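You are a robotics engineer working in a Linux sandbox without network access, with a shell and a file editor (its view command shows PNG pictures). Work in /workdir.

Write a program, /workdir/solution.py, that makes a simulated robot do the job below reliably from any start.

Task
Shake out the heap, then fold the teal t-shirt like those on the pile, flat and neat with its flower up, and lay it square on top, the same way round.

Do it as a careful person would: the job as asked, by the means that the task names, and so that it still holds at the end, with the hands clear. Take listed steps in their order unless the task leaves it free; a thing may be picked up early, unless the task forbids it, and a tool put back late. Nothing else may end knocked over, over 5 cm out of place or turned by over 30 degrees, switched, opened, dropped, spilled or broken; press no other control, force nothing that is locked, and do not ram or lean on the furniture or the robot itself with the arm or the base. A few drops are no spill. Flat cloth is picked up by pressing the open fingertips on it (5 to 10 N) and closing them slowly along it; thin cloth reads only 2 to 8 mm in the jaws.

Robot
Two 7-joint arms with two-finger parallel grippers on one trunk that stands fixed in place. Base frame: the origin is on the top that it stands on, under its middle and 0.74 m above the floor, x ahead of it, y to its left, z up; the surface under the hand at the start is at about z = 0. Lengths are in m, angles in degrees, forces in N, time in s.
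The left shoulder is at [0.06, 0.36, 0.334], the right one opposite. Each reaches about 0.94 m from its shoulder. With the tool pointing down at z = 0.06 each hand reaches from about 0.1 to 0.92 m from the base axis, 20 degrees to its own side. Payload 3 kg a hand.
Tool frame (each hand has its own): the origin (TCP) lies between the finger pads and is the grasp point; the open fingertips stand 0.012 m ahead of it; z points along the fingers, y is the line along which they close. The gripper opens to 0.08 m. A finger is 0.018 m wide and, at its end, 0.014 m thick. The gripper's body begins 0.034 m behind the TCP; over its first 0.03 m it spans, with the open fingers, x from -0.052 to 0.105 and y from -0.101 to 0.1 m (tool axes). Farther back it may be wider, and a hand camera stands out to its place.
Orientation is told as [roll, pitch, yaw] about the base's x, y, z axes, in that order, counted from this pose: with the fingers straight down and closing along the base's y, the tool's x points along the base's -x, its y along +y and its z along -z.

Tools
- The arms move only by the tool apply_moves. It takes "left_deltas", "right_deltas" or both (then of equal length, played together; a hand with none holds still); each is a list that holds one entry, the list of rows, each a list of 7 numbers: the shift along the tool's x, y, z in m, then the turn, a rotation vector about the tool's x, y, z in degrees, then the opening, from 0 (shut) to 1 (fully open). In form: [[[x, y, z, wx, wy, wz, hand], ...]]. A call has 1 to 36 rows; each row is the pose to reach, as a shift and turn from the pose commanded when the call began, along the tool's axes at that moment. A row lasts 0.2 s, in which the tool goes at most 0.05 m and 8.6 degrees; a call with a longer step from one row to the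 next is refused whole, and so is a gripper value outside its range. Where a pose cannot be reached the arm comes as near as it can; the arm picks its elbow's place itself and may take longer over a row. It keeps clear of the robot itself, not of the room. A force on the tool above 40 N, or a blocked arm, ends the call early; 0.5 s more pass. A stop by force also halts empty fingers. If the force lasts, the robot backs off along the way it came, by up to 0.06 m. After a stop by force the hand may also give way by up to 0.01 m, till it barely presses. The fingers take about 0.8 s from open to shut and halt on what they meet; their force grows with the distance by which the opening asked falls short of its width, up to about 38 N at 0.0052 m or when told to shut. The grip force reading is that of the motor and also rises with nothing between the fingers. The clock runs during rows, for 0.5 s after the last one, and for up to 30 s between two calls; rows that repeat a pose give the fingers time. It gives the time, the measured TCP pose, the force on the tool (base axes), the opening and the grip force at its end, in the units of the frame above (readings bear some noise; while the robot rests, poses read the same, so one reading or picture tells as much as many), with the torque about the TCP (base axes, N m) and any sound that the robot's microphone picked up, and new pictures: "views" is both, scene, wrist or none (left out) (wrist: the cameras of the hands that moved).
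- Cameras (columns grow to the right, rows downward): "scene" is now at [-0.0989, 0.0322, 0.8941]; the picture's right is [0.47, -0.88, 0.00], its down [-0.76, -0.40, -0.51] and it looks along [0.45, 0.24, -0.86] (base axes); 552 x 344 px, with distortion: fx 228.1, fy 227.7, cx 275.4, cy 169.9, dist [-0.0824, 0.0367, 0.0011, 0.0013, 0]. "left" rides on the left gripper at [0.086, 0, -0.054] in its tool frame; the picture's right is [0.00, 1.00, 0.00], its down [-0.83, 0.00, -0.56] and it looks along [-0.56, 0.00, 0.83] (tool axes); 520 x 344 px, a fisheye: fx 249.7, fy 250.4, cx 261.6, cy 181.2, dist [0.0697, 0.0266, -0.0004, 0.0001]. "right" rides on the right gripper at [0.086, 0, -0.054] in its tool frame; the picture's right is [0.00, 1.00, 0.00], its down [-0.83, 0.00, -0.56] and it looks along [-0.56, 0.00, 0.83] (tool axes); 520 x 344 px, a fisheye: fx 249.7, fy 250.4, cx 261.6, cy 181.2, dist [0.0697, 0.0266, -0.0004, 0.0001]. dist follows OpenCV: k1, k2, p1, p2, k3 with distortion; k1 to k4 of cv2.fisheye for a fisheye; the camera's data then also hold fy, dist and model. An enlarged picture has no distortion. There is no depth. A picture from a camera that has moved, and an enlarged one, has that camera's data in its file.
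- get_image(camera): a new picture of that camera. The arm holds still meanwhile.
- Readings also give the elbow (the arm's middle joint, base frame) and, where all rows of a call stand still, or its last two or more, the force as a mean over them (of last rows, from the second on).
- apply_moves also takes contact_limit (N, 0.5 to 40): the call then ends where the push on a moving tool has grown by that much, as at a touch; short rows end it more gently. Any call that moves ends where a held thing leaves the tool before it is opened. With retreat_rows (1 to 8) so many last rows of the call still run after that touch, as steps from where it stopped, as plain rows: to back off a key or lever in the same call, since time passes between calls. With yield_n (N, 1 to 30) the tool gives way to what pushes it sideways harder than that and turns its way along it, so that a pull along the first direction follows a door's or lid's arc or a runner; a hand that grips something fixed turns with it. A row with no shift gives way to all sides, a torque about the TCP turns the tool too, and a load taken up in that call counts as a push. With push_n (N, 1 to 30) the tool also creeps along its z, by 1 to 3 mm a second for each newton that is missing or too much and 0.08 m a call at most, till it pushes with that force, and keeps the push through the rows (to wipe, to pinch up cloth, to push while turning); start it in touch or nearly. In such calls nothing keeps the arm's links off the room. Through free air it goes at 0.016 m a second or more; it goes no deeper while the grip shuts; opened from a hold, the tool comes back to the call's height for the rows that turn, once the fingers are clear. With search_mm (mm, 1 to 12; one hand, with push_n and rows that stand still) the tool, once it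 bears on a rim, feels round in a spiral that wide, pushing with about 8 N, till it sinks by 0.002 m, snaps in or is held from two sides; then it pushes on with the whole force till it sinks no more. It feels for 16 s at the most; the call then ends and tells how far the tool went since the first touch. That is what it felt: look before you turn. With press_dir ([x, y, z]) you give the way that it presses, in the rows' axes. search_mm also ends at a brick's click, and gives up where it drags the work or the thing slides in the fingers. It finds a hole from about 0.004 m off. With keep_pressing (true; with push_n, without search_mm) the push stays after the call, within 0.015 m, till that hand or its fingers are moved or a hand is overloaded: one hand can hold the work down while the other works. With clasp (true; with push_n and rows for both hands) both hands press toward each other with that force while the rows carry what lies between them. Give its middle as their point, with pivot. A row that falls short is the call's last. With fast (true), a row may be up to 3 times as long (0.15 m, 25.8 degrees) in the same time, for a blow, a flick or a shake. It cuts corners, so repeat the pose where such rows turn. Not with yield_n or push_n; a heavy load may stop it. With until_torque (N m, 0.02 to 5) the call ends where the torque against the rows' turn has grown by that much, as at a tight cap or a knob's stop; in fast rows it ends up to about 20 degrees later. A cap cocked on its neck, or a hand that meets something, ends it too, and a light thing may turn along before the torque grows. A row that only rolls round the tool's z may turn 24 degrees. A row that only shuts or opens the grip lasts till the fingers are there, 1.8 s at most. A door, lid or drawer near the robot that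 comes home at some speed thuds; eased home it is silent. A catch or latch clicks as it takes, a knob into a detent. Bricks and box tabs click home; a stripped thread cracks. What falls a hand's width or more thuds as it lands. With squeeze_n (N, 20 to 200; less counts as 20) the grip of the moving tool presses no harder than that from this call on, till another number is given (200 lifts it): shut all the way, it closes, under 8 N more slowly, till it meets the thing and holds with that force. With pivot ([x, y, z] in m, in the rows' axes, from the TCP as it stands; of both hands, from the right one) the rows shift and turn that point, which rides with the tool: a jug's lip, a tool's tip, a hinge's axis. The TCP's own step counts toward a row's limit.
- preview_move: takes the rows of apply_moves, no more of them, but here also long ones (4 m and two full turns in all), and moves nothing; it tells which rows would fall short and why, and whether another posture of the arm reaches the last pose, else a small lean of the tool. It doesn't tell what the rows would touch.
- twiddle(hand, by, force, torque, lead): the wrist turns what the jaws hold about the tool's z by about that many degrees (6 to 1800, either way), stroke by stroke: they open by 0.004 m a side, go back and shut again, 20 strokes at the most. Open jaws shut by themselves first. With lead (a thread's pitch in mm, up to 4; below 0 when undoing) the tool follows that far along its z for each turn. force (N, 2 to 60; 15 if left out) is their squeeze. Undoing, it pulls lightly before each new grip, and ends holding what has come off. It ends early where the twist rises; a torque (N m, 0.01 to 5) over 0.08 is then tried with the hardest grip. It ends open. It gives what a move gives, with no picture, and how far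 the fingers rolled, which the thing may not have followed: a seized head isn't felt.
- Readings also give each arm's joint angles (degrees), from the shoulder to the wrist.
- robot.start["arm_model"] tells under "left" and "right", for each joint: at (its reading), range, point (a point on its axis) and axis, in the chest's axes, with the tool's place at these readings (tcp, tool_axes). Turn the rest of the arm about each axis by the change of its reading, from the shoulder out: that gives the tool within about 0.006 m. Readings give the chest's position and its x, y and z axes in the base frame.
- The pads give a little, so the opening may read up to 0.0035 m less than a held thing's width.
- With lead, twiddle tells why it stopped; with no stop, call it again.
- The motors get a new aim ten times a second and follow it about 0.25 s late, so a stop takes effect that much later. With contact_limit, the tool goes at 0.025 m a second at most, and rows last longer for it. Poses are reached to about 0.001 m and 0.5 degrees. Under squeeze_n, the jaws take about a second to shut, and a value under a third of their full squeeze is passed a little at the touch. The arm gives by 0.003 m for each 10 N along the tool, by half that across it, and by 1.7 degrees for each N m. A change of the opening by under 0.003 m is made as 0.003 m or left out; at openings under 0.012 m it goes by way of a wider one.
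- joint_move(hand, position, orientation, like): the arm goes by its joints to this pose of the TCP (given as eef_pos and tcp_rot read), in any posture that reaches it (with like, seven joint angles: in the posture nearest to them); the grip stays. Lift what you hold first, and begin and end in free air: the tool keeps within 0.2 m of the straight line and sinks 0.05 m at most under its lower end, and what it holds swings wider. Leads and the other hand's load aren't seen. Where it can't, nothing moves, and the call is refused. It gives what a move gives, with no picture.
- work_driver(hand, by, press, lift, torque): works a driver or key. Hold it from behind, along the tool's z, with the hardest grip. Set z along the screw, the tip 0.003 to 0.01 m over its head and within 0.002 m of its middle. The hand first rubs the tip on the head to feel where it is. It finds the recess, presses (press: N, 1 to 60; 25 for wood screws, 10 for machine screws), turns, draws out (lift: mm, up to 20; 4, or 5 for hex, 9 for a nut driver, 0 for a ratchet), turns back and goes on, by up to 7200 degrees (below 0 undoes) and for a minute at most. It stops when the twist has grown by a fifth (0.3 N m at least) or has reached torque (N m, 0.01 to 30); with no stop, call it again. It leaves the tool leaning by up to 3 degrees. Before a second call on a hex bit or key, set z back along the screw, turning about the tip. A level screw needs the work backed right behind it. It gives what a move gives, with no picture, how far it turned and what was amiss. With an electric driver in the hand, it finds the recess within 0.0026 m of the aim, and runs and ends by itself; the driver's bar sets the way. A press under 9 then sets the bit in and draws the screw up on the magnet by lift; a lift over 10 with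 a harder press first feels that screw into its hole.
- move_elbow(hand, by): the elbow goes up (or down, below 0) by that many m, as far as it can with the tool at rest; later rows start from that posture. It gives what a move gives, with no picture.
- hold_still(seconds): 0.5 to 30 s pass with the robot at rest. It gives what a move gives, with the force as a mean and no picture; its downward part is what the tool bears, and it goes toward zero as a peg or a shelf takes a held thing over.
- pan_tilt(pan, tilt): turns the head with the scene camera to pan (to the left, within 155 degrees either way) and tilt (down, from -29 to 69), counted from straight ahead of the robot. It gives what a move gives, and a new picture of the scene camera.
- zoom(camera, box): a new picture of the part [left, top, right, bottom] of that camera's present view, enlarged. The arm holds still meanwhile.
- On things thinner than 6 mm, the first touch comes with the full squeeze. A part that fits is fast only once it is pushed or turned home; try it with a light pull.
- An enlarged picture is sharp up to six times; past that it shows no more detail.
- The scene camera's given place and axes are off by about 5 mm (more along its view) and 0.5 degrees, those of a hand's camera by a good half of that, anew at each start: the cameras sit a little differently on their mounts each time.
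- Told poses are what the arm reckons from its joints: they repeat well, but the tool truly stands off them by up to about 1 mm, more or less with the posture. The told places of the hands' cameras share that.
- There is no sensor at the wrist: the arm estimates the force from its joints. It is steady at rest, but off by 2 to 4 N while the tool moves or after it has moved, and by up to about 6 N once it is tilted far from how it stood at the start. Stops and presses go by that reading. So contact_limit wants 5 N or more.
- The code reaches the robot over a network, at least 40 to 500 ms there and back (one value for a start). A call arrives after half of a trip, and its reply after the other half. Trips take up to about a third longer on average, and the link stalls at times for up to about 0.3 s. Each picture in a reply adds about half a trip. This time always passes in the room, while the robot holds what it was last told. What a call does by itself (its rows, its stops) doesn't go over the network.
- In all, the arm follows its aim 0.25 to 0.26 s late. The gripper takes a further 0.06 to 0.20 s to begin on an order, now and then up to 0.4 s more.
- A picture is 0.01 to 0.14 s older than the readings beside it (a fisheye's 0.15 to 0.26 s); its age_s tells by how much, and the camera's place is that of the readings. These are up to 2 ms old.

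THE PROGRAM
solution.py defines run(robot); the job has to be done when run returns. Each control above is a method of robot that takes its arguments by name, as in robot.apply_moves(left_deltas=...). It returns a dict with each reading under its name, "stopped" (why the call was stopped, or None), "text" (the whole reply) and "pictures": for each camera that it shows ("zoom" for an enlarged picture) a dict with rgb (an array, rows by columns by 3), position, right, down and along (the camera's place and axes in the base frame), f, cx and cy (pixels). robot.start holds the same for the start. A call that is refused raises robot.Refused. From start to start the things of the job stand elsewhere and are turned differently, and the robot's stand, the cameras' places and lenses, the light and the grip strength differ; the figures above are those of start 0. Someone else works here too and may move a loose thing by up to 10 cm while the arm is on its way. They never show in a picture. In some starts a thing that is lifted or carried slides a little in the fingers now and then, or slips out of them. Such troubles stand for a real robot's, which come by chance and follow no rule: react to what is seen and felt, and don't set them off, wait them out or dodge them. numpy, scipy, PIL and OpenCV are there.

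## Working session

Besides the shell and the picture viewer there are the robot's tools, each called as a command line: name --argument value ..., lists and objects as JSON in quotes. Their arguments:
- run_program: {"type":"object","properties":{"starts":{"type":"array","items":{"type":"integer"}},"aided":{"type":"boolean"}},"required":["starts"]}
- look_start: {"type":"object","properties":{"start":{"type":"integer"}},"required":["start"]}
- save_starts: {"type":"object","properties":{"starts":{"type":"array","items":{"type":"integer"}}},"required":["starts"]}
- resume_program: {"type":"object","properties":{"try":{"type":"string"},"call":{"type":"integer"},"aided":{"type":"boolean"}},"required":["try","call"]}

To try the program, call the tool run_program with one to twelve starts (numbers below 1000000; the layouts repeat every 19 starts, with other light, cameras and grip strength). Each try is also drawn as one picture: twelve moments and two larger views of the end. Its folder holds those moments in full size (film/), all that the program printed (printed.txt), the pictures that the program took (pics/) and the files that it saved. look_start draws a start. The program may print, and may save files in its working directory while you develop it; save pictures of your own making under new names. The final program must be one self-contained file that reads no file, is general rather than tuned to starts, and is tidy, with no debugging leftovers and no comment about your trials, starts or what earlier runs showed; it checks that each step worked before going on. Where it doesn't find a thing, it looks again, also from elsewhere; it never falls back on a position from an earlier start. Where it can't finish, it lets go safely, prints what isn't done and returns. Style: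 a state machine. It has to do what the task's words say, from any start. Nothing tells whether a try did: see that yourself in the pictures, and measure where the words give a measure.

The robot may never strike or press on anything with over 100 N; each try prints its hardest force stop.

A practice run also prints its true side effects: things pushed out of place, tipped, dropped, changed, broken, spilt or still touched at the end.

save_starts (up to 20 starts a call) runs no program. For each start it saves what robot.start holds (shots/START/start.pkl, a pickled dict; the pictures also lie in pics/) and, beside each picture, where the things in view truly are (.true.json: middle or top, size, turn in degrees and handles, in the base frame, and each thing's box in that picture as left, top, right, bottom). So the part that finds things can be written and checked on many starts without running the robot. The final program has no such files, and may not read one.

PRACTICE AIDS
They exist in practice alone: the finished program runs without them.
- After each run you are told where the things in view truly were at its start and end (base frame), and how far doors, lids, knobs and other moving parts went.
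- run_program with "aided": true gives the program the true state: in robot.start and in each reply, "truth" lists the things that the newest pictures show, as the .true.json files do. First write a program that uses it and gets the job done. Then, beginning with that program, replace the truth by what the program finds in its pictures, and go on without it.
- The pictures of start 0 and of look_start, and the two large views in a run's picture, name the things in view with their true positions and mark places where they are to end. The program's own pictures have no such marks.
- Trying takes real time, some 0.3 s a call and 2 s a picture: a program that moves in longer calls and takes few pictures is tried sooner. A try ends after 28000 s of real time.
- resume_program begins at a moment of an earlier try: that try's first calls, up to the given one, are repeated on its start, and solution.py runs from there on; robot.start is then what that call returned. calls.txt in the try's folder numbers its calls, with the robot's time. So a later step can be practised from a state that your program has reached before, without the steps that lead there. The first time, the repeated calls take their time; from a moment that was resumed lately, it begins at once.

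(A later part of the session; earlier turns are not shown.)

```bash
cd /workdir; cat src/p3.py
```

```text
# ---------------------------------------------------------------- ways for the cloth

def laying_curve(first, last, depth):
    """Places for a held edge that set the hanging cloth's low end down at first and draw it out toward last."""
    shares = ((0.0, 1.08), (0.02, 1.0), (0.125, 0.84), (0.45, 0.51), (0.775, 0.19), (1.0, 0.0))
    stretch = max(1.0, depth / np.linalg.norm(last - first))
    return [at(first + min(1.0, stretch * along) * (last - first), 0.025 + high * (depth - 0.025)) for along, high in shares]


def flap_arc(start, end, height):
    """Places for a held edge that turn a flap over from start to end, where it arrives at a height."""
    top = 0.35 * np.linalg.norm(end - start)
    return [at(start + (0.5 - 0.5 * math.cos(math.pi * s)) * (end - start),
               0.014 * (1 - s) + height * s + top * abs(math.sin(math.pi * s)) ** 0.8) for s in (0.15, 0.3, 0.5, 0.7, 0.85, 1.0)]


def drawbar(packet, held):
    """A packet follows its held point like a trailer: the step to that point from the one that does not slide sideways."""
    lever = held - packet.point(0.45 * packet.length)
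    return lever * (1 + (packet.length ** 2 + packet.width ** 2) / (12 * lever @ lever))


def trailing(bar, places):
    """A packet's spin at each of the places after the first that its held point passes, and the hardest steering."""
    way, spins, steering = angle_of(bar), [], 0.0
    for step in np.diff(places, axis=0):
        off = wrap(angle_of(step) - way)
        way += off - math.degrees(2 * math.atan(math.tan(math.radians(off) / 2) * math.exp(-math.hypot(*step) / math.hypot(*bar))))
        spins.append(way - angle_of(bar))
        steering = max(steering, abs(off))
    return spins, steering


def towing_track(packet, held, goal, posts, far):
    """The (place, spin) for the held point of a packet that draw it to the goal, and its room to posts (x, y, radius).

    The packet is to end up straight also if it follows more promptly, as it does with its front lifted.
    """
    to, wanted = goal.point(*packet.local(held)), wrap(angle_of(goal.along) - angle_of(packet.along))
    bar, distance = drawbar(packet, held), np.linalg.norm(to - held)
    s, tracks = 1 - np.linspace(1, 0, 13)[:, None] ** 1.2, []
    for first, last, lead, trail in itertools.product(range(-50, 51, 10), range(-30, 31, 5), (0.2, 0.45), (0.25, 0.45, 0.65)):
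        knots = [held, held + lead * distance * turned(unit(bar), first), to - trail * distance * turned(unit(bar), wanted + last), to]
        places = np.hstack([(1 - s) ** 3, 3 * s * (1 - s) ** 2, 3 * s * s * (1 - s), s ** 3]) @ knots
        (spins, steering), (prompt, _) = trailing(bar, places), trailing(0.6 * bar, places)
        error = max(abs(spins[-1] - wanted), abs(prompt[-1] - wanted))
        tracks.append((5 * error + 0.2 * steering + max(0.0, steering - 45), list(zip(places[1:], spins))))
    best = math.inf, None, 0.0
    for cost, track in sorted(tracks, key=lambda t: t[0]):
        if cost > best[0]:
            break
        frames = [packet.moved(held, *point) for point in track]
        room = min(min((f.outside(posts) - posts[:, 2]).min(), far - f.corners()[:, 0].max()) for f in frames)
        best = min(best, (cost + 1000 * max(0.0, 0.02 - room), track, room), key=lambda t: t[0])
    return best[1:]


# ---------------------------------------------------------------- the job

BODY_LENGTH = 0.44
SLEEVE_SPAN = 0.41
SLEEVE_DROP = 0.105
PACKET_HEIGHT = 0.021
ROUNDING = 0.014
RELEASE = 0.028
EASY = 10.0
PATIENCE = 3000.0
LEANS = [np.zeros(2)] + [size * heading(way) for size in (12, 24) for way in range(0, 360, 45)]
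ALL_YAWS = range(-150, 181, 30)


class Missed(Trouble):
    """A step did not get hold of the shirt, which lies as it did."""


class Job:
    """The state machine: each state does one step, checks it and returns the next state."""

    def __init__(self, robot):
        self.rig = Rig(robot)
        self.room = self.rig.room
        self.middle = self.reach = self.laid_to = self.allowance = 0.0
        self.holder = None
        self.passes = self.spreads = self.nudges = self.stackings = self.misses = self.drags = 0
        self.shirt = self.patch = self.pile_flower = None
        self.packet = self.flower = self.ears = self.goal = None
        self.sides_left = []

    def run(self):
        state, troubles = self.survey, 0
        while state:
            try:
                state, self.misses = state(), 0
            except (Trouble, ValueError, IndexError, cv2.error) as trouble:
                print(f"{state.__name__}: {trouble}")
                troubles += 1
                if troubles > 30 or self.stackings > 5 or self.rig.now["t"] > PATIENCE:
                    return self.give_up()
                self.misses += 1
                if not isinstance(trouble, Missed) or self.misses > 2:
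                    state = self.recover
        print("The shirt lies folded on the pile.")

    # ------------------------------------------------------------ ways and looks

    def home(self, hand):
        return np.array([0.42, 0.34 + 0.3 * self.middle if hand == "left" else self.middle - 0.36, 0.36]), down()

    @staticmethod
    def backed_off(place, axes):
        return place - 0.07 * axes[:, 2], axes

    def lean(self, hand, place):
        """How the wrist has to lean at a place: out near the shoulder, and back near the far edge."""
        out = place[:2] - self.rig.arms[hand].shoulder
        lean = unit(out) * np.interp(np.linalg.norm(out), [0.15, 0.2, 0.27, 0.34, 0.72, 0.86], [42, 33, 18, 0, 0, -22])
        return lean - np.interp(self.room.far - place[0], [0.05, 0.21], [32, 0]) * AHEAD[:2]

    def best(self, offers, purpose):
        ways = self.rig.choose(offers)
        if ways is None and self.rig.raise_elbows(offers):
            ways = self.rig.choose(offers)
        if ways is None:
            raise Trouble(f"there is no room to {purpose}")
        return ways

    def ways_home(self, hand):
        """Offers of ways to the home pose: first clear of the spot, then straight or as the joints would go."""
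        arm, (place, axes), home = self.rig.arms[hand], self.rig.pose[hand], self.home(hand)
        rise = 0.05 * UP * (place[2] < 0.13)
        out = at(unit(place[:2] - arm.shoulder), 0.0)
        shares = np.array([0.25, 0.5, 0.75])
        offers = []
        for shift, righted in itertools.product((
                0 * UP, 0.1 * UP, -0.1 * AHEAD, 0.12 * UP - 0.08 * AHEAD, 0.08 * (UP + out), 0.25 * UP, 0.12 * SIDE[hand] * ACROSS,
                0.12 * (SIDE[hand] * ACROSS - AHEAD), 0.15 * (UP + out)), (0.0, 0.7)[:1 + (-0.97 < axes[2, 2] < -0.6)]):
            clear = place + rise + shift, blend(axes, down(yaw_of(axes)), righted)
            joints = arm.solve(self.rig.joints(hand)[None], clear[0][None], clear[1][None], 20)[0][0]
            swing = arm.tool_at(np.outer(1 - shares, joints) + np.outer(shares, arm.upright(*home)))
            straight = [(clear[0] + s * (home[0] - clear[0]), blend(clear[1], home[1], s)) for s in shares]
            mixed = [(p, r) for (p, _), (_, r) in zip(straight, swing)]
            offers += [(cost + 100 * np.linalg.norm(shift), [clear, *way, (*home, 1.0)])
                       for cost, way in ((0, straight), (3, mixed), (6, swing))]
        return offers

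    def park(self, hands=HANDS):
        """Brings the hands home: together along easy ways if there are such, else one by one and by their joints."""
        rig = self.rig
        away = [h for h in hands if np.linalg.norm(rig.place(h) - self.home(h)[0]) > 0.01]
        together = away and rig.choose({h: self.ways_home(h) for h in away}, EASY)
        if together:
            rig.move(together, speed=0.4)
        for hand in sorted(away, key=lambda h: not rig.clear_swing(h, rig.arms[h].upright(*self.home(h)))):
            for points in (1, 2, 3, 5):
                if rig.swing(hand, *self.home(hand)):
                    break
                offers = [(cost, way[:points]) for cost, way in self.ways_home(hand)]
                rig.move(self.best({hand: offers}, "bring a hand home"), speed=0.4)
        if shut := [h for h in away if rig.grip[h] < 1.0]:
            rig.set_jaws(shut, JAW)

    def overhead(self, spot, height, yaws=(90, -90), aside=0.0):
        """A hand camera's picture of a spot from above, and one from so far aside; that hand then goes home."""
        rig = self.rig
        for hand in sorted(HANDS, key=lambda h: abs(np.linalg.norm(spot[:2] - rig.arms[h].shoulder) - 0.45) + 0.04 * SIDE[h]):
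            offers = []
            for yaw, tilt, step in itertools.product(yaws, (22, 10, 34, 46, -2), {aside, -aside}):
                axes = down(yaw, tilt)
                sight = axes @ turn(ACROSS, -22)[:, 2]
                place = spot + sight * height / sight[2] - axes @ HAND_CAMERA
                stands = [(place, axes, 1.0), (place + step * axes[:, 1],)][:1 + bool(aside)]
                offers.append((abs(tilt - 22) + 0.02 * abs(yaw + 45 * SIDE[hand]), stands + [self.home(hand)]))
            if way := rig.choose({hand: offers}):
                views = []
                for stand in way[hand][:-1]:
                    rig.move({hand: [stand]}, speed=0.4, rest=1)
                    views.append(rig.picture(hand))
                self.park([hand])
                return views
        raise Trouble("there is no room to look from above")

    def look_at_shirt(self, spot, height=0.52, yaws=(90, -90), z=0.006):
        """The shirt as it lies on the free top, about a spot."""
        for rise in (0.0, 0.05, 0.1):
            found = patches(self.overhead(at(spot, 0.0), height + rise, yaws)[0], z, self.room.bounds(), self.room.pile)
            if found and found[0].whole:
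                return found[0]
            if found:
                box = found[0].box_along(AHEAD[:2])
                spot, yaws = box.middle(), (0, 20, -20) if box.width > box.length + 0.1 else yaws
        raise Trouble("the shirt is not to be seen")

    def seen(self, spot):
        """The newest picture's patch of the shirt if nothing has been done to it since, or else a new one."""
        patch, self.patch = self.patch or self.look_at_shirt(spot), None
        return patch

    # ------------------------------------------------------------ pinching and laying

    def pinch_offer(self, cost, spot, axes, onward, floor=0.0):
        """An offer of a way down to a pinch, on by some places or poses, and back off."""
        low = at(spot, floor + tip_height(axes)), axes
        way = [self.backed_off(*low), low] + [point if isinstance(point, tuple) else (point, axes) for point in onward]
        return cost, way + [self.backed_off(*way[-1])]

    @staticmethod
    def attitudes(yaws, tilts=(0, 10, -10, 20, -20, 30, 40)):
        """(cost, axes) for each (cost, yaw), tilted as need be."""
        return [(cost + 0.5 * abs(tilt), down(yaw, tilt)) for (cost, yaw), tilt in itertools.product(yaws, tilts)]

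    @staticmethod
    def yaws_across(direction, skews=(0, 12, -12, 24, -24)):
        """(cost, yaw) for jaws that close along a direction, either way round."""
        return [(abs(skew), wrap(angle_of(direction) + flip + skew)) for flip in (90, -90) for skew in skews]

    def scoops(self, out, roll):
        """(cost, axes) for jaws that close over an edge that faces the way out, with the outer finger lower."""
        return [(cost, turn(at(left_of(out), 0.0), roll) @ axes)
                for cost, axes in self.attitudes(self.yaws_across(out, [0]), (0, 15, -15, 30, 45))]

    def pinch(self, ways, opening, inward=None, thickness=0.008):
        """Presses the open fingertips on the cloth at each way's second point and closes them slowly along it.

        At an edge the hand follows the closing jaws by the step inward, so that the outer finger scoops the edge up.
        """
        rig, share = self.rig, opening / JAW
        starts = {h: (p + thickness * r[:, 2] / r[2, 2], r) for h, (_, (p, r), *_) in ways.items()}
        rig.move({h: [(*way[0], share)] for h, way in ways.items()}, speed=0.4)
        bias = max(-rig.axes(h)[:, 2] @ rig.now[h + "_contact_force"] for h in ways)
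        rig.move({h: [start] for h, start in starts.items()}, speed=0.2)
        paths = {}
        for hand, (place, axes) in starts.items():
            shift = 0.001 * axes[:, 0]
            if inward is not None:
                shift = np.linalg.norm(inward) * at(unit(axes[:2, 1] * (axes[:2, 1] @ inward)), 0.0)
            closing = [(place + shift * min(1, k / 4) + 0.0003 * (k % 2) * axes[:, 0], axes, max(0.0, share * (1 - k / 4)))
                       for k in range(1, 7)]
            paths[hand] = [(place, axes, share)] * (6 + round(500 * (thickness - 0.005))) + closing
        try:
            rig.play(paths, push_n=float(7 + np.clip(bias, 0, 3)))
            if not all(rig.holds(h) for h in ways):
                raise Trouble("the jaws are empty")
        except Trouble as trouble:
            self.let_go(list(ways))
            raise Missed(f"a pinch failed: {trouble}") from trouble

    def let_go(self, hands, opening=RELEASE, sweeps=None, wider=0.0):
        """Opens the jaws, brushes the freed edge on with the hands that have a step in sweeps, and draws them back.

        While they brush, the jaws open wider by so much, and the lower fingertip keeps its height.
        """
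        rig = self.rig
        rig.set_jaws(hands, opening)
        offers = {h: [] for h in hands}
        for hand, retreat in itertools.product(hands, (0.0, 0.03, 0.06)):
            (place, held), step = rig.pose[hand], (sweeps or {}).get(hand, np.zeros(2))
            for share, pitch in itertools.product((1.0, 0.75, 0.5, 0.0), (0, 10, 20, 30)) if step.any() else [(1.0, 0)]:
                axes = turn(ACROSS, -pitch) @ held
                end = place + at(share * step, tip_height(axes, opening + wider) - tip_height(held, opening))
                offers[hand].append((120 * (1 - share) + 150 * retreat + 0.3 * pitch,
                                     [(end, axes, (opening + wider) / JAW), self.backed_off(end - retreat * AHEAD, axes)]))
        if ways := rig.choose(offers):
            if sweeps:
                rig.move({h: way[:1] for h, way in ways.items()}, speed=0.1)
            rig.move({h: way[1:] for h, way in ways.items()}, speed=0.2)
        self.park(hands)

    def laying(self, apart, depth, first, last, lift=(), spin=0.0):
        """The hands' ways to hang the cloth over first and to lay it out to last.

        They go there by the places in lift and turn by spin; apart is the step from the right hand to the left.
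        """
        self.rig.raise_elbows(HANDS, 25)
        for stretch in (1.0, 0.8, 0.6):
            offers = {h: [] for h in HANDS}
            for hand, twist, extra in itertools.product(HANDS, (0, 25, -25, 50, -50, 80, -80), LEANS):
                aside, held = SIDE[hand] * apart / 2, self.rig.axes(hand)
                way = [(p, leaning(yaw_of(held) + spin + twist, self.lean(hand, p) + extra))
< truncated lines 281-672 >
...em corner and its sleeve; the second side makes up for the first one's error."""
        shirt, side = self.shirt, self.sides_left[0]
        patch = self.seen(shirt.middle())
        inward = -side * left_of(shirt.along)
        order = HANDS if inward[1] > 0 else HANDS[::-1]
        for inset, leans, hands in itertools.product((0.0, 0.025, 0.05), ((0,), (0, 15, 30)), (order, order[::-1])):
            if ways := self.rig.choose(self.side_offers(patch, side, hands, leans, inset)):
                break
        else:
            raise Trouble("there is no room to fold the side")
        self.pinch(ways, 0.035, 0.012 * inward)
        try:
            self.rig.move({h: way[2:-1] for h, way in ways.items()}, speed=0.15)
        except Trouble as trouble:
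            self.rig.move({h: [way[3], (way[1][0] + 0.008 * UP, way[1][1])] for h, way in ways.items()}, speed=0.15)
            self.let_go(HANDS)
            raise Missed(f"the side was laid back: {trouble}") from trouble
        self.take_up_slack(hands[0], side)
        self.let_go(HANDS, sweeps={hands[1]: 0.015 * inward})
        patch = self.patch = self.look_at_shirt(shirt.middle())
        stations = np.linspace(0.03, shirt.length - 0.05, 12)
        errors = self.excess(patch, side, stations)
        if np.abs(errors).max() > 0.035:
            raise Trouble("a side fold is not straight")
        self.sides_left.pop(0)
        if self.sides_left:
            self.allowance = np.clip(-0.7 * errors[7:].mean(), -0.012, 0.012)
            return self.fold_side
        widths = np.array([np.ptp(patch.sides(shirt, u)) for u in stations[6:]]) - self.room.pile.width
        if widths.min() < -0.038 or widths.max() > 0.022:
            raise Trouble("the sides are not folded to the pile's width")
        return self.fold_half

    def fold_half(self):
        """Lifts the shirt by its shoulders, which draws the hem away from the wall, and lays them over the hem.

        The fingertips brush the top taut as they leave; they stay higher if that has dragged a packet out of shape.
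        """
        rig, shirt = self.rig, self.shirt
        patch, stations = self.seen(shirt.middle()), np.linspace(0.1, shirt.length - 0.05, 10)
        slant, offset = np.polyfit(stations, [np.mean(patch.sides(shirt, u)) for u in stations], 1)
        strip = Frame(shirt.point(0.0, offset), unit(shirt.along + slant * left_of(shirt.along)))
        onward, top, end = -strip.along, strip.local(patch.edge)[0].max(), patch.end(strip, 0.0)
        back, hem = Frame(strip.point(top), onward), Frame(strip.point(end + 0.125), strip.along)
        edge = np.column_stack(back.local(patch.edge))
        spots = {h: edge[np.argmax(edge @ [-1, 1.5 * SIDE[h]])] + [0.012, -0.011 * SIDE[h]] for h in HANDS}
        overhang = np.clip(2 * self.room.pile.length + 0.024 - top + end, 0.02, 0.038)
        over = ((-0.15, 0.195), (-0.1, 0.155), (-0.05, 0.1), (-0.015, 0.052), (0.0, 0.0), (0.055, 0.0))
        tips = 0.016 + 0.011 * (self.drags % 2)
        offers = {h: [] for h in HANDS}
        for hand, skew, pitch in itertools.product(HANDS, (0, 15, 30, 45, 60), (-10, 0, 15, 30)):
            u, v = spots[hand]
            places = [at(back.point(u + s, v), z) for s, z in ((0.02, 0.12), (0.035, 0.255))]
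            places += [at(hem.point(u + 0.018 - overhang - s, -v), z) for s, z in over]
            for cost, axes in self.scoops(turned(strip.along, -skew * SIDE[hand]), 5):
                turns = [turn(ACROSS, -np.interp(k, [1, 5, 6, 7], [0, pitch, pitch, pitch + 20])) @ axes for k in range(len(places))]
                poses = [(at(p, max(p[2], tips + tip_height(r, RELEASE))), r) for p, r in zip(places, turns)]
                cost = 2 * cost + 0.3 * abs(skew - 15) + 0.4 * abs(pitch - 15)
                offers[hand].append(self.pinch_offer(cost, back.point(u, v), axes, poses, 0.003))
        ways = self.best(offers, "fold the collar over")
        self.pinch(ways, 0.046, 0.014 * onward, 0.01)
        rig.move({h: way[2:4] for h, way in ways.items()}, speed=0.15, rest=2, views="wrist")
        ends = [p.end(hem, v) for h in HANDS for p in patches(rig.now["pictures"][h], 0.005, self.room.bounds(), self.room.pile)[:1]
                for v in (-0.02, 0.0, 0.02)]
        ends = [u for u in ends if abs(u) < 0.06]
        shift = at(np.median(ends or [0.0]) * hem.along, 0.0)
        rig.move({h: [(p + shift, r) for p, r in way[4:-2]] for h, way in ways.items()}, speed=0.15)
        self.let_go(HANDS, sweeps=dict.fromkeys(HANDS, 0.058 * onward), wider=0.014)
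        self.packet = Frame(hem.point(0.2) + shift[:2], onward, 0.22)
        return self.check_packet

    def check_packet(self):
        """Checks that the packet has its flower up and is as square and as large as those on the pile."""
        pile, expected, self.packet = self.room.pile, self.packet, None
        patch = self.look_at_shirt(expected.middle(), 0.38, ALL_YAWS, PACKET_HEIGHT)
        packet, flowers = as_folded(patch, expected.along), patch.flowers()
        if not (packet and flowers and abs(packet.length - pile.length - 0.002) < 0.02):
            self.drags += 1
            raise Trouble("the packet is not square or not of the pile's length")
        if abs(packet.width - pile.width) > 0.02:
            raise Trouble("the packet is not of the pile's width")
        middle, spin, roundness = flowers[0]
        u, v = packet.local(middle)
        if roundness < 0.84 or abs(v) > 0.016 or abs(packet.length - u - pile.length + self.pile_flower[0] + 0.008) > 0.022:
            raise Trouble("the top of the packet does not lie smooth and straight")
        sides = np.array([patch.sides(packet, u) for u in np.arange(0.02, packet.length - 0.035, 0.01)])
        if ((sides - np.median(sides, 0)) * [-1, 1]).max() > 0.012:
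            raise Trouble("something sticks out of the packet")
        if not self.measure_pile(pile.middle()):
            raise Trouble("the pile is not to be seen")
        pile, edge = self.room.pile, np.column_stack(packet.local(patch.edge))
        self.packet, self.nudges = packet, 0
        self.flower = (u, v), spin - angle_of(packet.along)
        self.ears = {side: (edge[np.argmax(edge @ [-1, side])], -45 * side) for side in (1, -1)}
        for (k, u), side in itertools.product(((2, 0.06), (3, 0.15)), (1, -1)):
            self.ears[k * side] = (u, patch.sides(packet, u)[side > 0]), -90 * side
        self.goal = Frame(pile.point((pile.length - packet.length) / 2 + 0.005), pile.along, packet.length, packet.width)
        return self.tow

    # ------------------------------------------------------------ states: stacking

    def ear(self, packet, number):
        """The point that the jaws come to hold at an ear of the packet, and the way in there.

        Ears 1 and -1 are the left and the right corner of the fold; the others lie along the sides.
        """
        place, bite = self.ears[number]
        return packet.point(*place) + 0.033 * turned(packet.along, 0.8 * bite), turned(packet.along, bite)

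    def misfits(self, packet):
        """How far the corners of the packet are from their places, along and across the pile."""
        return np.abs(np.subtract(self.goal.local(packet.corners()), self.goal.local(self.goal.corners())))

    def drawing_way(self, packet, ear, track):
        """A hand and its way to pinch a packet by an ear and to draw it along a track; None if there is no room.

        On the way the ear is held high, so that the packet comes onto the pile without pushing it along.
        """
        room, top, (held, bite) = self.room, self.room.pile_top, self.ear(packet, ear)
        floor = top - 0.004 if room.pile.outside(held) < 0.005 else 0.0
        heights = [min(np.interp(np.linalg.norm(p - track[-1][0]), [0.0, 0.075], [top + 0.03, top + 0.105]),
                       np.interp(room.pile.outside(p), [0.0, 0.035, 0.14], [top + 0.105, top + 0.08, 0.03]),
                       floor + 0.028 + 0.6 * np.linalg.norm(p - held)) for p, _ in track]
        for hand in sorted(HANDS, key=lambda h: np.linalg.norm(track[-1][0] - self.rig.arms[h].shoulder)):
            offers = []
            for skew, share, twist in itertools.product((0, 20, -20, 40, -40), (0.0, 0.5, 1.0), (0, 25, -25)):
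                spot = packet.point(*self.ears[ear][0]) + 0.011 * bite + 0.006 * turned(bite, skew)
                for cost, axes in self.scoops(-turned(bite, skew), 8):
                    onward = [at(held, floor + 0.028)] + [
                        (at(place, z), leaning(0.0, share * self.lean(hand, place)) @ TOOL_DOWN @ turn(UP, spin + twist * k / len(track)) @ axes)
                        for k, ((place, spin), z) in enumerate(zip(track, heights))]
                    offers.append(self.pinch_offer(cost + 0.3 * abs(skew) + 0.8 * abs(twist) + 10 * share, spot, axes, onward, floor + 0.004))
            for clearance in (0.022, 0.01, 0.0):
                room.pile_top = top + clearance
                ways = self.rig.choose({hand: offers})
                room.pile_top = top
                if ways:
                    return hand, ways[hand]
        return None

    def draw(self, ear, track):
        """Draws the packet along a track by an ear; tells whether there was room for that."""
        rig, packet, (held, bite) = self.rig, self.packet, self.ear(self.packet, ear)
        hand, way = self.drawing_way(packet, ear, track) or (None, None)
        if hand is None:
            return False
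        self.pinch({hand: way}, 0.045, 0.018 * bite, 0.016)
        try:
            rig.move({hand: way[2:-1]}, speed=0.15)
        finally:
            place, spin = min([(held, 0.0)] + track, key=lambda point: np.linalg.norm(point[0] - rig.place(hand)[:2]))
            self.packet = packet.moved(held, place, spin)
        self.let_go([hand], 0.04)
        return True

    def tow(self):
        """Draws the packet onto the pile by the corner of its fold that points there.

        It stops short if the other corner can be reached there: a short pull on that sets the packet square.
        """
        packet, goal = self.packet, self.goal
        side = int(np.sign(packet.local(goal.middle())[1]))
        posts = np.array([at(arm.shoulder, FOOT) for arm in self.rig.arms.values()] + [MAST[0, [0, 1, 3]]])
        last = unit(drawbar(goal, self.ear(goal, -side)[0]))
        held = self.ear(goal, side)[0]
        for short, spin in ((0.04, 0), (0.055, 0), (0.07, 0), (0.09, 0), (0.125, 0), (0.025, 0), (0.0, 9), (0.0, 0)):
            stage = goal.moved(held, held - short * last, side * spin)
            track, room = towing_track(packet, self.ear(packet, side)[0], stage, posts, self.room.far)
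            if room < -0.005 or short and not any(self.drawing_way(stage, *pull) for pull in self.pulls(stage)[:1]):
                continue
            if self.draw(side, track):
                return self.check_stack
        raise Trouble("there is no room to bring the packet to the pile")

    def check_stack(self):
        """Finds the packet on the pile by its flower, and checks that it lies square with nothing sticking out."""
        packet, top, (place, petal) = self.packet, self.room.pile_top, self.flower
        self.packet, expected = None, packet.point(*place)
        pic = self.overhead(at(expected, top), 0.38, ALL_YAWS)[0]
        stack = min(patches(pic, top + 0.01, self.room.bounds()), key=lambda p: np.linalg.norm(p.centre - expected))
        flowers = [f for f in Patch(pic, stack.outline, top + PACKET_HEIGHT).flowers() if np.linalg.norm(f[0] - expected) < 0.06]
        if not flowers:
            raise Trouble("the flower does not show")
        middle, spin, roundness = min(flowers, key=lambda f: np.linalg.norm(f[0] - expected))
        packet = packet.moved(expected, middle + 0.005 * packet.along, (spin - petal - angle_of(packet.along) + 36) % 72 - 36)
        misfit, pile = self.misfits(packet).max(), self.room.pile
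        astray = misfit > 0.021 or pile.outside(stack.edge).max() > 0.027
        if self.nudges < 3 and (astray or misfit > 0.019) and self.pulls(packet):
            self.packet = packet
            return self.nudge
        if astray or stack.box_along(pile.along).width > pile.width + 0.031 or roundness < 0.86:
            self.stackings += 1
            raise Trouble("the packet does not lie smooth and square on the pile")
        return None

    def pulls(self, packet):
        """The (ear, track) of some straight pulls that would bring the packet clearly nearer to its place, the best first."""
        options, found, before = [], [], np.linalg.norm(self.misfits(packet))
        for ear, steering, length in itertools.product(self.ears, range(-50, 51, 10), np.arange(0.01, 0.2, 0.005)):
            held = self.ear(packet, ear)[0]
            bar = drawbar(packet, held)
            places = held + np.linspace(0, length, 5)[:, None] * turned(unit(bar), steering)
            track = list(zip(places[1:], trailing(bar, places)[0]))
            after = np.linalg.norm(self.misfits(packet.moved(held, *track[-1])))
            if after < 0.75 * before:
                options.append((after + 0.02 * (abs(ear) > 1), ear, track))
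        for _, ear, track in sorted(options, key=lambda option: option[0]):
            ends = [other[-1][0] for same, other in found if same == ear]
            if len(ends) < 4 and all(np.linalg.norm(end - track[-1][0]) > 0.011 for end in ends):
                found.append((ear, track))
        return found

    def nudge(self):
        """Pulls the packet the rest of its way."""
        self.nudges += 1
        if not any(self.draw(*pull) for pull in self.pulls(self.packet)):
            self.nudges = 3
        return self.check_stack

    # ------------------------------------------------------------ states: trouble

    def recover(self):
        """Goes on with the packet if there is one, else from one hand's hold of the shirt or from wherever that lies."""
        rig = self.rig
        self.patch = None
        holding = [h for h in HANDS if rig.holds(h) and not self.packet][:1]
        free = [h for h in HANDS if h not in holding]
        rig.set_jaws(free, 0.03)
        self.park(free)
        if self.room.pile is None:
            return self.survey
        if holding:
            self.holder = holding[0]
            return self.hang
        if self.packet:
            return self.check_stack if self.goal and self.room.pile.outside(self.packet.corners()).min() < 0.02 else self.check_packet
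        if self.goal is None:
            self.measure_pile(self.room.pile.middle())
        return self.grab

    def give_up(self):
        try:
            self.rig.set_jaws(HANDS, JAW)
            self.park()
        except Trouble as trouble:
            print(f"The hands could not be drawn back: {trouble}")
        print("Not done: the shirt does not lie folded on the pile.")


def run(robot):
    Job(robot).run()
```

```bash
cd /workdir; sed -n 275,480p src/p3.py
```

```text
        self.rig.raise_elbows(HANDS, 25)
        for stretch in (1.0, 0.8, 0.6):
            offers = {h: [] for h in HANDS}
            for hand, twist, extra in itertools.product(HANDS, (0, 25, -25, 50, -50, 80, -80), LEANS):
                aside, held = SIDE[hand] * apart / 2, self.rig.axes(hand)
                way = [(p, leaning(yaw_of(held) + spin + twist, self.lean(hand, p) + extra))
                       for p in laying_curve(last + stretch * (first - last) + aside, last + aside, depth)]
                place, axes = way.pop()
                way.append((at(place, max(place[2], tip_height(axes, 0.04) + 0.008)), axes))
                way[:0] = [(p[hand], blend(held, way[0][1], k / len(lift))) for k, p in enumerate(lift)]
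                cost = 0.3 * abs(twist) + 0.5 * np.linalg.norm(extra) + max(0.0, -extra @ unit(aside))
                offers[hand].append((cost, way + [(at(place, tip_height(axes) + 0.003),), self.backed_off(*way[-1])]))
            if ways := self.rig.choose(offers):
                return {h: w[:len(lift) + 1] for h, w in ways.items()}, {h: w[len(lift) + 1:-2] for h, w in ways.items()}
        raise Trouble("there is no room to lay the shirt out")

    def lay(self, ways):
        rig = self.rig
        rig.move(ways, speed=0.2, ease=3)
        self.laid_to = rig.place("left")[0]
        self.let_go(HANDS, 0.04)

    def shake(self, hands):
        rig = self.rig
        rises = (-0.08, -0.08, 0.0, 0.0, -0.08, -0.08, 0.0, 0.0)
        rig.play({h: [(rig.place(h) + rise * UP, rig.axes(h), 0.0) for rise in rises] for h in hands}, fast=True)

    def on_axis(self, x, span=0.0):
        """The spot x ahead in the middle of the free top, with room beside the pile for hands that are a span apart."""
        return np.array([x, min(self.middle, self.room.pile.corners()[:, 1].min() - 0.05 - span / 2)])

    @staticmethod
    def pair(centre, apart, z):
        return {h: at(centre + SIDE[h] * apart / 2, z) for h in HANDS}

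    # ------------------------------------------------------------ states: finding things

    def survey(self):
        """Measures the top's edges and finds the pile."""
        rig, room = self.rig, self.room
        self.park()
        views = []
        for pan, tilt in ((45, 58), (0, 62), (25, 45), (-35, 62), (70, 62)):
            views.append(rig.head_view(pan, tilt))
            far, left = table_edges(views)
            if left and len(views) > 1:
                break
        else:
            raise Trouble("the edges of the top are not to be seen")
        room.far, room.left = far, left
        seen = [p for pic in views for p in patches(pic, 0.04, room.bounds())]
        seen.sort(key=lambda p: (as_folded(p) is None, -p.centre[1]))
        spots = [p.centre for p in seen if as_folded(p)][:1]
        if not spots and left > 0.65:
            spots.append(np.array([0.2, 0.55]))
        for spot in spots + [p.centre for p in seen] + [np.array([0.45, y]) for y in np.arange(-0.4, left - 0.15, 0.3)]:
            if self.measure_pile(spot):
                return self.grab
        raise Trouble("the pile is not to be seen")

    def correct_edges(self, pic):
        """Takes the top's edges from a hand camera's picture, as far as it shows them: it is truer than the head's."""
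        room = self.room
        room.far, room.left = (new if new and abs(new - old) < 0.03 else old
                               for new, old in zip(table_edges([pic]), (room.far, room.left)))

    def measure_pile(self, spot):
        """Finds the pile near a spot; at first also its size and height, later only where its top shirt has got to."""
        room, known = self.room, self.room.pile
        z = (room.pile_top or 2 * PACKET_HEIGHT) - ROUNDING
        for height in (0.34, 0.44):
            views = self.overhead(at(spot, z), height, ALL_YAWS, 0.0 if known else 0.13)
            found = [p for p in patches(views[0], z, room.bounds())
                     if np.linalg.norm(p.centre - spot) < (0.13 if known else 0.25) and as_folded(p)]
            if not found:
                continue
            top = room.pile_top or PACKET_HEIGHT * max(2, round(flower_height(found[0], views[1], room.bounds()) / PACKET_HEIGHT + 0.3))
            pile, flower = as_folded(Patch(views[0], found[0].outline, top - ROUNDING)), Patch(views[0], found[0].outline, top).flower()
            if pile is None or flower is None:
                continue
            if known:
                pile = known.moved(known.point(*self.pile_flower), flower, angle_of(pile.along) - angle_of(known.along))
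            else:
                self.correct_edges(views[0])
                self.pile_flower = pile.local(flower)
            room.pile, room.pile_top = pile, top
            self.middle = min(0.0, pile.corners()[:, 1].min() - 0.215)
            return True
        return False

    def find_shirt(self):
        """Where to take hold of the loose shirt, and the height of what it lies on."""
        room = self.room
        for pan, tilt in ((0, 62), (45, 58), (-40, 62)):
            found = patches(self.rig.head_view(pan, tilt), 0.03, room.bounds(), room.pile)
            if found and found[0].area > 0.005:
                break
        for spot in [p.centre for p in found[:1]] + [room.pile.middle(), self.on_axis(0.4)]:
            found = patches(self.overhead(at(spot, 0.03), 0.42, ALL_YAWS)[0], 0.03, room.bounds(), room.pile)
            for hold in [p.thickest() for p in found[:1] if p.area > 0.003]:
                if room.pile.outside(hold) > 0.045 and np.linalg.norm(hold - spot) < 0.25:
                    return hold, 0.0
        return room.pile.middle(), room.pile_top

    # ------------------------------------------------------------ states: shaking out

    def hang_place(self, z):
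        return at(self.on_axis(min(0.45, self.room.far - 0.29)), z)

    def grab(self):
        """Takes the heap by its top, or else pinches the shirt wherever it lies."""
        rig = self.rig
        self.park()
        spot, floor = self.find_shirt()
        attitudes = self.attitudes([(0.1 * abs(yaw), yaw) for yaw in ALL_YAWS])
        for hand in sorted(HANDS, key=lambda h: abs(np.linalg.norm(spot - rig.arms[h].shoulder) - 0.52)):
            offers = [(cost, [(at(spot, 0.2), axes), (at(spot, floor + 0.02 + tip_height(axes)),), (at(spot, 0.3),),
                              self.home(hand)]) for cost, axes in attitudes]
            ways = rig.choose({hand: offers})
            if ways:
                break
        else:
            raise Trouble("the shirt lies out of reach")
        above = ways[hand][0]
        rig.move({hand: [above]}, speed=0.4, rest=1)
        found = patches(rig.picture(hand), floor + 0.04, self.room.bounds(), None if floor else self.room.pile)
        if not any(p.covers(spot[None])[0] for p in found):
            raise Missed("the shirt is no longer under the hand")
        if self.holder is None:
            rig.move({hand: [(at(spot, floor + 0.055),)]})
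            rig.set_jaws([hand], 0.0)
        if not rig.holds(hand):
            self.pinch({hand: self.pinch_offer(0, spot, above[1], [], floor)[1]}, 0.05, thickness=0.015)
        self.holder = hand
        return self.hang

    def hang(self):
        """Lifts what one hand holds over the free top and shakes it."""
        rig, hand = self.rig, self.holder
        (place, axes), top = rig.pose[hand], self.hang_place(0.66)
        offers = []
        for yaw, out, lean in itertools.product(range(-90, 91, 30), (0.0, 0.06), (0, 25, 50)):
            up = at(place + out * AHEAD, max(place[2], 0.3))
            via = at((up + top) / 2 + (0.03 + out) * AHEAD, max(place[2], 0.5))
            last = leaning(yaw, lean * unit(rig.arms[hand].shoulder - top[:2]))
            offers.append((0.1 * abs(wrap(yaw - yaw_of(axes))) + 0.2 * abs(yaw + 45 * SIDE[hand]) + 100 * out + 0.3 * lean,
                           [(up,), (via, blend(axes, last, 0.5)), (top, last)]))
        try:
            ways = self.best({hand: offers}, "lift the shirt")
        except Trouble:
            self.let_go([hand])
            raise
        rig.move(ways, speed=0.35, ease=4)
        self.shake([hand])
        rig.head_view(angle_of(top + 0.1 * AHEAD), 50)
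        self.passes, self.spreads, self.goal = 0, 0, None
        return self.take_lowest

    def take_lowest(self):
        """The free hand takes the lowest tip of the hanging shirt."""
        rig, hand = self.rig, OTHER[self.holder]
        grip, scene = rig.place(self.holder), rig.close_view()
        outline = hanging_outline(scene, grip)
        if outline is None or not rig.holds(self.holder):
            raise Trouble("nothing hangs from the hand")
        low = np.clip(on_plane(scene, outline, grip, AHEAD)[:, 2].min() + 0.04, grip[2] - 0.45, grip[2] - 0.2)
        for rise in (0.0, 0.09, -0.06, 0.04):
            offers = []
            for azimuth, pitch in itertools.product((105, 90, 120, 75, 60), (15, 0, -12)):
                axes = level(-azimuth * SIDE[hand], pitch)
                stand = at(grip, low + rise + 0.003 * (15 - pitch)) - 0.19 * axes[:, 2] * [1, 1, 0]
                step = 0.05 * axes[:, 1] * np.sign(axes[0, 1])
                offers.append((0.2 * abs(azimuth - 100) + 0.6 * (15 - pitch),
                               [(stand + step, axes, 1.0), (stand - step,), (at(grip, low),)]))
            way = rig.choose({hand: offers})
            if way is None:
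                continue
            views = []
            for point in way[hand][:2]:
                rig.move({hand: [point]}, speed=0.4, rest=1, views="wrist")
                views.append(rig.now["pictures"][hand])
            tip = lowest_tip(rig.close_view(), *views, grip)
            if tip is not None and self.take_tip(hand, tip):
                self.passes += 1
                self.reach = grip[2] - tip[2]
                if self.passes > 5:
                    raise Trouble("the shirt does not come to hang by its corners")
                return self.spread_by_corners if self.passes > 1 and self.reach > 0.385 else self.pass_over
        raise Trouble("the lowest tip was not caught")

    def take_tip(self, hand, tip):
        rig = self.rig
        offers = []
        for azimuth, pitch in itertools.product((105, 90, 120, 75, 60), (15, 0, -12)):
            axes = level(-azimuth * SIDE[hand], pitch)
            change = Rotation.from_matrix(rig.axes(hand).T @ axes).magnitude()
            offers.append((30 * change, [(tip - 0.09 * axes[:, 2], axes), (tip + 0.003 * axes[:, 2],)]))
        way = rig.choose({hand: offers})
        if way is None:
            return False
        rig.move(way, ease=1)
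        rig.set_jaws([hand], 0.0)
        if not rig.holds(hand):
            rig.move({hand: [(rig.place(hand) - 0.14 * rig.axes(hand)[:, 2], None, 1.0)]})
        return rig.holds(hand)
```

```bash
cd /workdir; sed -n 480,675p src/p3.py
```

```text
    def pass_over(self):
        """The lower hand rises with its tip, and the upper one lets go."""
        rig, old, new = self.rig, self.holder, OTHER[self.holder]

        def beside(hand, out, z):
            return self.hang_place(z) + out * SIDE[hand] * ACROSS

        offers = {old: [], new: []}
        for azimuth in (100, 85, 115, 70):
            cost, lets, takes = 0.3 * abs(azimuth - 100), -azimuth * SIDE[old], -azimuth * SIDE[new]
            offers[old].append((cost, [(beside(old, 0.13, 0.58), level(lets, -50)), (beside(old, 0.12, 0.63), level(lets, -10))]))
            offers[new].append((cost, [(beside(new, 0.07, 0.53), level(takes, 0)), (beside(new, 0.0, 0.78), level(takes, -20))]))
        rig.move(self.best(offers, "change hands"), speed=0.35, ease=3)
        rig.set_jaws([old], JAW)
        self.holder = new
        rig.move({old: [(beside(old, 0.21, 0.58),), (beside(old, 0.2, 0.42),)]}, speed=0.35, rest=2)
        return self.take_lowest

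    # ------------------------------------------------------------ states: spreading

    def spread_by_corners(self):
        """Draws the two held corners apart and lays the shirt out, so that its free sleeve trails."""
        rig, span = self.rig, self.reach + 0.05
        first = min(0.58, self.room.far - 0.15)
        halfway = self.pair(self.on_axis(first - 0.08, span), (span - 0.08) * ACROSS[:2], 0.45)
        rig.move(self.best({h: [(0.3 * abs(azimuth - 100), [(halfway[h], level(-azimuth * SIDE[h], -50))])
                                for azimuth in (100, 115, 130, 85, 70)] for h in HANDS}, "open the shirt"), speed=0.35)
        hang, lay = self.laying(span * ACROSS[:2], 0.28, self.on_axis(first, span), self.on_axis(max(0.25, first - 0.29), span))
        rig.move(hang, speed=0.3, ease=3)
        self.lay(lay)
        return self.examine

    def examine(self):
        """Goes on by the hem of what was laid out if that lies open, or else by the sleeves."""
        self.patch = self.look_at_shirt(self.on_axis(self.laid_to + 0.14))
        self.correct_edges(self.patch.pic)
        self.shirt = open_hem(self.patch)
        self.spreads += 1
        if self.shirt is None and self.spreads > 3:
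            raise Trouble("the hem does not come to lie open")
        return self.spread_by_hem if self.shirt else self.spread_by_sleeves

    def lay_anew(self, spots, span, depth, first, last, spin=0.0):
        """Pinches the shirt at two spots, hangs it by them, turns it by spin and lays it out from first to last."""
        lift = [{h: at(spots[h], 0.1) for h in HANDS}, self.pair(self.on_axis(min(0.43, self.room.far - 0.27)), (span - 0.04) * ACROSS[:2], 0.33)]
        if spin:
            lift += [self.pair(self.hang_place(0.0)[:2], span * heading(90 + spin * share), depth + 0.07) for share in (0.33, 0.67)]
        attitudes = self.attitudes([(0.15 * abs(yaw + spin / 3), yaw) for yaw in range(-90, 91, 30)])
        self.pinch(self.best({h: [self.pinch_offer(cost, spots[h], axes, [p[h] for p in lift[:2]]) for cost, axes in attitudes]
                              for h in HANDS}, "pinch the sleeves"), 0.04)
        hang, lay = self.laying(span * heading(90 + spin), depth, first, last, lift, spin)
        self.rig.move(hang, speed=0.3, ease=4, rest=3)
        self.lay(lay)

    def spread_by_sleeves(self):
        """Pinches the trailing tip and the held corner that is farther from it, and lays the shirt out by them."""
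        patch = self.seen(self.on_axis(self.laid_to + 0.14))
        tip = patch.edge[np.argmax(patch.edge[:, 0])]
        xs, ys = patch.edge.T
        ends = {h: patch.edge[np.argmax(SIDE[h] * ys - 0.5 * np.abs(xs - self.laid_to))] for h in HANDS}
        keeper = max(HANDS, key=lambda h: np.linalg.norm(ends[h] - tip))
        spots = {h: p + 0.025 * patch.inward(p) for h, p in ((keeper, ends[keeper]), (OTHER[keeper], tip))}
        span = min(SLEEVE_SPAN, np.linalg.norm(spots["left"] - spots["right"]) + 0.05)
        first = min(0.62, self.room.far - 0.1)
        self.lay_anew(spots, span, 0.35, self.on_axis(first, span), self.on_axis(max(0.22, first - 0.36), span))
        return self.examine

    def spread_by_hem(self):
        """Hangs the shirt by its hem, shakes it and lays it down away from the robot, the same side up."""
        rig, patch = self.rig, self.seen(self.shirt.point(0.2))
        shirt = self.shirt = as_body(patch, self.shirt.along, 0.16) or open_hem(patch)
        self.spreads += 1
        if shirt is None or self.spreads > 9:
            raise Trouble("the shirt does not come to lie flat")
        edges = np.array(patch.sides(shirt, 0.07))
        across = np.clip(patch.sides(shirt, 0.03), edges - 0.012, edges + 0.012) + [0.028, -0.028]
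        hem = [shirt.point(patch.end(shirt, v), v) for v in across]
        ways = self.ways_by_hem(*(p + np.clip(p[0] - self.room.far + 0.09, 0.018, 0.045) * shirt.along for p in hem))
        if ways is None:
            self.patch = patch
            return self.spread_by_shoulders
        self.pinch(ways, 0.04)
        rig.move({h: way[2:-1] for h, way in ways.items()}, ease=3)
        self.shake(HANDS)
        last = self.on_axis(np.clip(self.room.far - 0.085, 0.57, 0.68))
        hang, lay = self.laying((rig.place("left") - rig.place("right"))[:2], BODY_LENGTH - 0.015, last - 0.42 * AHEAD[:2], last)
        rig.move(hang, ease=4, rest=2)
        self.lay(lay)
        self.shirt = Frame(last, -AHEAD[:2])
        return self.check_flat

    def ways_by_hem(self, left, right):
        """The hands' ways to pinch the hem at two spots and to hang it across before the robot, or None."""
        shirt, spots, apart, top = self.shirt, {"left": left, "right": right}, left - right, self.hang_place(0.0)[:2]
        spin = wrap(90.0 - angle_of(apart))
        if abs(spin) > 120:
            return None
        lift = []
        for k, (centre, z) in enumerate(((shirt.point(0.07), 0.11), (shirt.point(0.16), 0.33), (top, 0.48), (top, 0.54))):
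            step = turned(apart, spin * k / 3)
            lift.append(self.pair((min(centre[0], self.room.far - 0.16 - abs(step[0]) / 2), centre[1]), step, z))
        offers = {h: [] for h in HANDS}
        for hand, (cost, axes) in itertools.product(HANDS, self.attitudes(self.yaws_across(apart, (0, 15, -15, 35, -35, 60, -60)))):
            yaw = yaw_of(axes) + spin
            if abs(yaw) < 135:
                poses = [(places[hand], blend(axes, down(np.clip(yaw, -75, 75)), k / 3)) for k, places in enumerate(lift)]
                offers[hand].append(self.pinch_offer(cost + max(0.0, abs(yaw) - 75), spots[hand], axes, poses))
        return self.rig.choose(offers)

    def check_flat(self):
        """Checks that the shirt lies face down at its full length and width, with the collar in the middle."""
        patch = self.patch = self.look_at_shirt(self.shirt.point(0.2))
        shirt = as_body(patch, self.shirt.along, 0.2)
        if patch.flower_area > 0.0015:
            return self.turn_over
        if shirt is None:
            return self.spread_by_shoulders
        us, vs = shirt.local(patch.edge)
        neck = vs[us > shirt.length - 0.025]
        neck = (neck.min() + neck.max()) / 2
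        shoulders = np.ptp(patch.sides(shirt, shirt.length - 0.08))
        if patch.flower_area > 0.0003 or shirt.length < BODY_LENGTH - 0.025 or abs(neck) > 0.03 or shoulders < 0.28:
            return self.spread_by_shoulders
        shirt.along = unit(shirt.point(shirt.length, neck) - shirt.origin)
        self.shirt, self.sides_left, self.allowance = shirt, [1.0, -1.0], 0.0
        return self.fold_side

    def shoulders(self):
        """The spots where the hands take the open shirt by its shoulders, and their span."""
        patch = self.seen(self.shirt.point(0.2))
        us, vs = self.shirt.local(patch.edge)
        tips = [patch.edge[np.argmax(np.where(np.abs(vs) < 0.19, us + side * vs, -1))] for side in (1, -1)]
        spots = {h: tip + 0.025 * patch.inward(tip) for h, tip in zip(HANDS, sorted(tips, key=lambda p: -p[1]))}
        return spots, np.linalg.norm(spots["left"] - spots["right"])

    def spread_by_shoulders(self):
        """Lets the hem hang free and lays the shirt out again."""
        first = min(0.63, self.room.far - 0.09)
        self.lay_anew(*self.shoulders(), 0.38, self.on_axis(first), self.on_axis(max(0.22, first - 0.4)))
        return self.examine

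    def turn_over(self):
        """Lays the shirt on its face, across the top, where its hem can be taken from the other side."""
        first = self.on_axis(min(0.42, self.room.far - 0.31)) + 0.16 * ACROSS[:2]
        last = np.array([first[0], max(first[1] - 0.36, -0.33)])
        self.lay_anew(*self.shoulders(), 0.38, first, last, -90.0)
        self.shirt = Frame(first, -ACROSS[:2])
        self.patch = self.look_at_shirt(self.shirt.point(0.17), yaws=ALL_YAWS)
        return self.spread_by_hem

    # ------------------------------------------------------------ states: folding

    def crease(self, u):
        """How far from the middle a side fold is to run: a little within the pile's edge, as folds ease out again."""
        return self.room.pile.width / 2 - 0.0035 + self.allowance * u / self.shirt.length

    def excess(self, patch, side, stations):
        """How far the cloth reaches beyond a side's crease at some stations along the shirt."""
        return np.array([side * patch.sides(self.shirt, u)[side > 0] - self.crease(u) for u in stations])

    def side_offers(self, patch, side, hands, leans, inset):
        """Offers for one hand to turn over the sleeve, taken within by the inset, and for the other the hem corner.

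        After a pinch that missed, both take hold farther from the edge.
        """
        shirt, offers = self.shirt, {h: [] for h in hands}
        inward = -side * left_of(shirt.along)
        corner = max(shirt.point(0.0, side * v)[0] for v in (0.04, 0.14))
        stations = ((shirt.length - SLEEVE_DROP, inset, 0.041, 0.037),
                    (max(0.03, corner - self.room.far + 0.09) + 0.5 * inset, 0.0, 0.013, 0.025))
        for hand, (u, within, short, height) in zip(hands, stations):
            edge = side * patch.sides(shirt, u)[side > 0] - within - 0.012 * self.misses
            spot = shirt.point(u, side * (edge - 0.005))
            arc = flap_arc(spot + 0.012 * inward, shirt.point(u, side * (2 * self.crease(u) - edge + short)), height)
            for lean, (cost, axes) in itertools.product(leans, self.attitudes(self.yaws_across(inward), (0, 10, -10, 20, -20))):
                last = leaning(0.0, lean * unit(self.rig.arms[hand].shoulder - arc[-1][:2])) @ TOOL_DOWN @ axes
                poses = [(p + 0.0003 * lean * k / 5 * UP, blend(axes, last, k / 5)) for k, p in enumerate(arc)]
                offers[hand].append(self.pinch_offer(cost + 0.5 * lean, spot, axes, poses))
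        return offers

    def take_up_slack(self, hand, side):
        """Draws the held flap on if the hand's camera shows a straight crease well outside its line."""
        rig, inward = self.rig, at(-side * left_of(self.shirt.along), 0.0)
        stations = self.shirt.local(rig.place(hand))[0] + np.array([0.0, 0.01, 0.02])
        for patch in patches(rig.picture(hand), 0.008, self.room.bounds(), self.room.pile)[:1]:
            excess = self.excess(patch, side, stations)
            way = {hand: [(rig.place(hand) + min(0.045, 1.6 * (excess.mean() - 0.013)) * inward,)]}
            if excess.mean() > 0.019 and np.ptp(excess) < 0.008 and rig.safe(way):
                rig.move(way, speed=0.1)

    def fold_side(self):
        """Folds one side in, by its hem corner and its sleeve; the second side makes up for the first one's error."""
        shirt, side = self.shirt, self.sides_left[0]
        patch = self.seen(shirt.middle())
        inward = -side * left_of(shirt.along)
```

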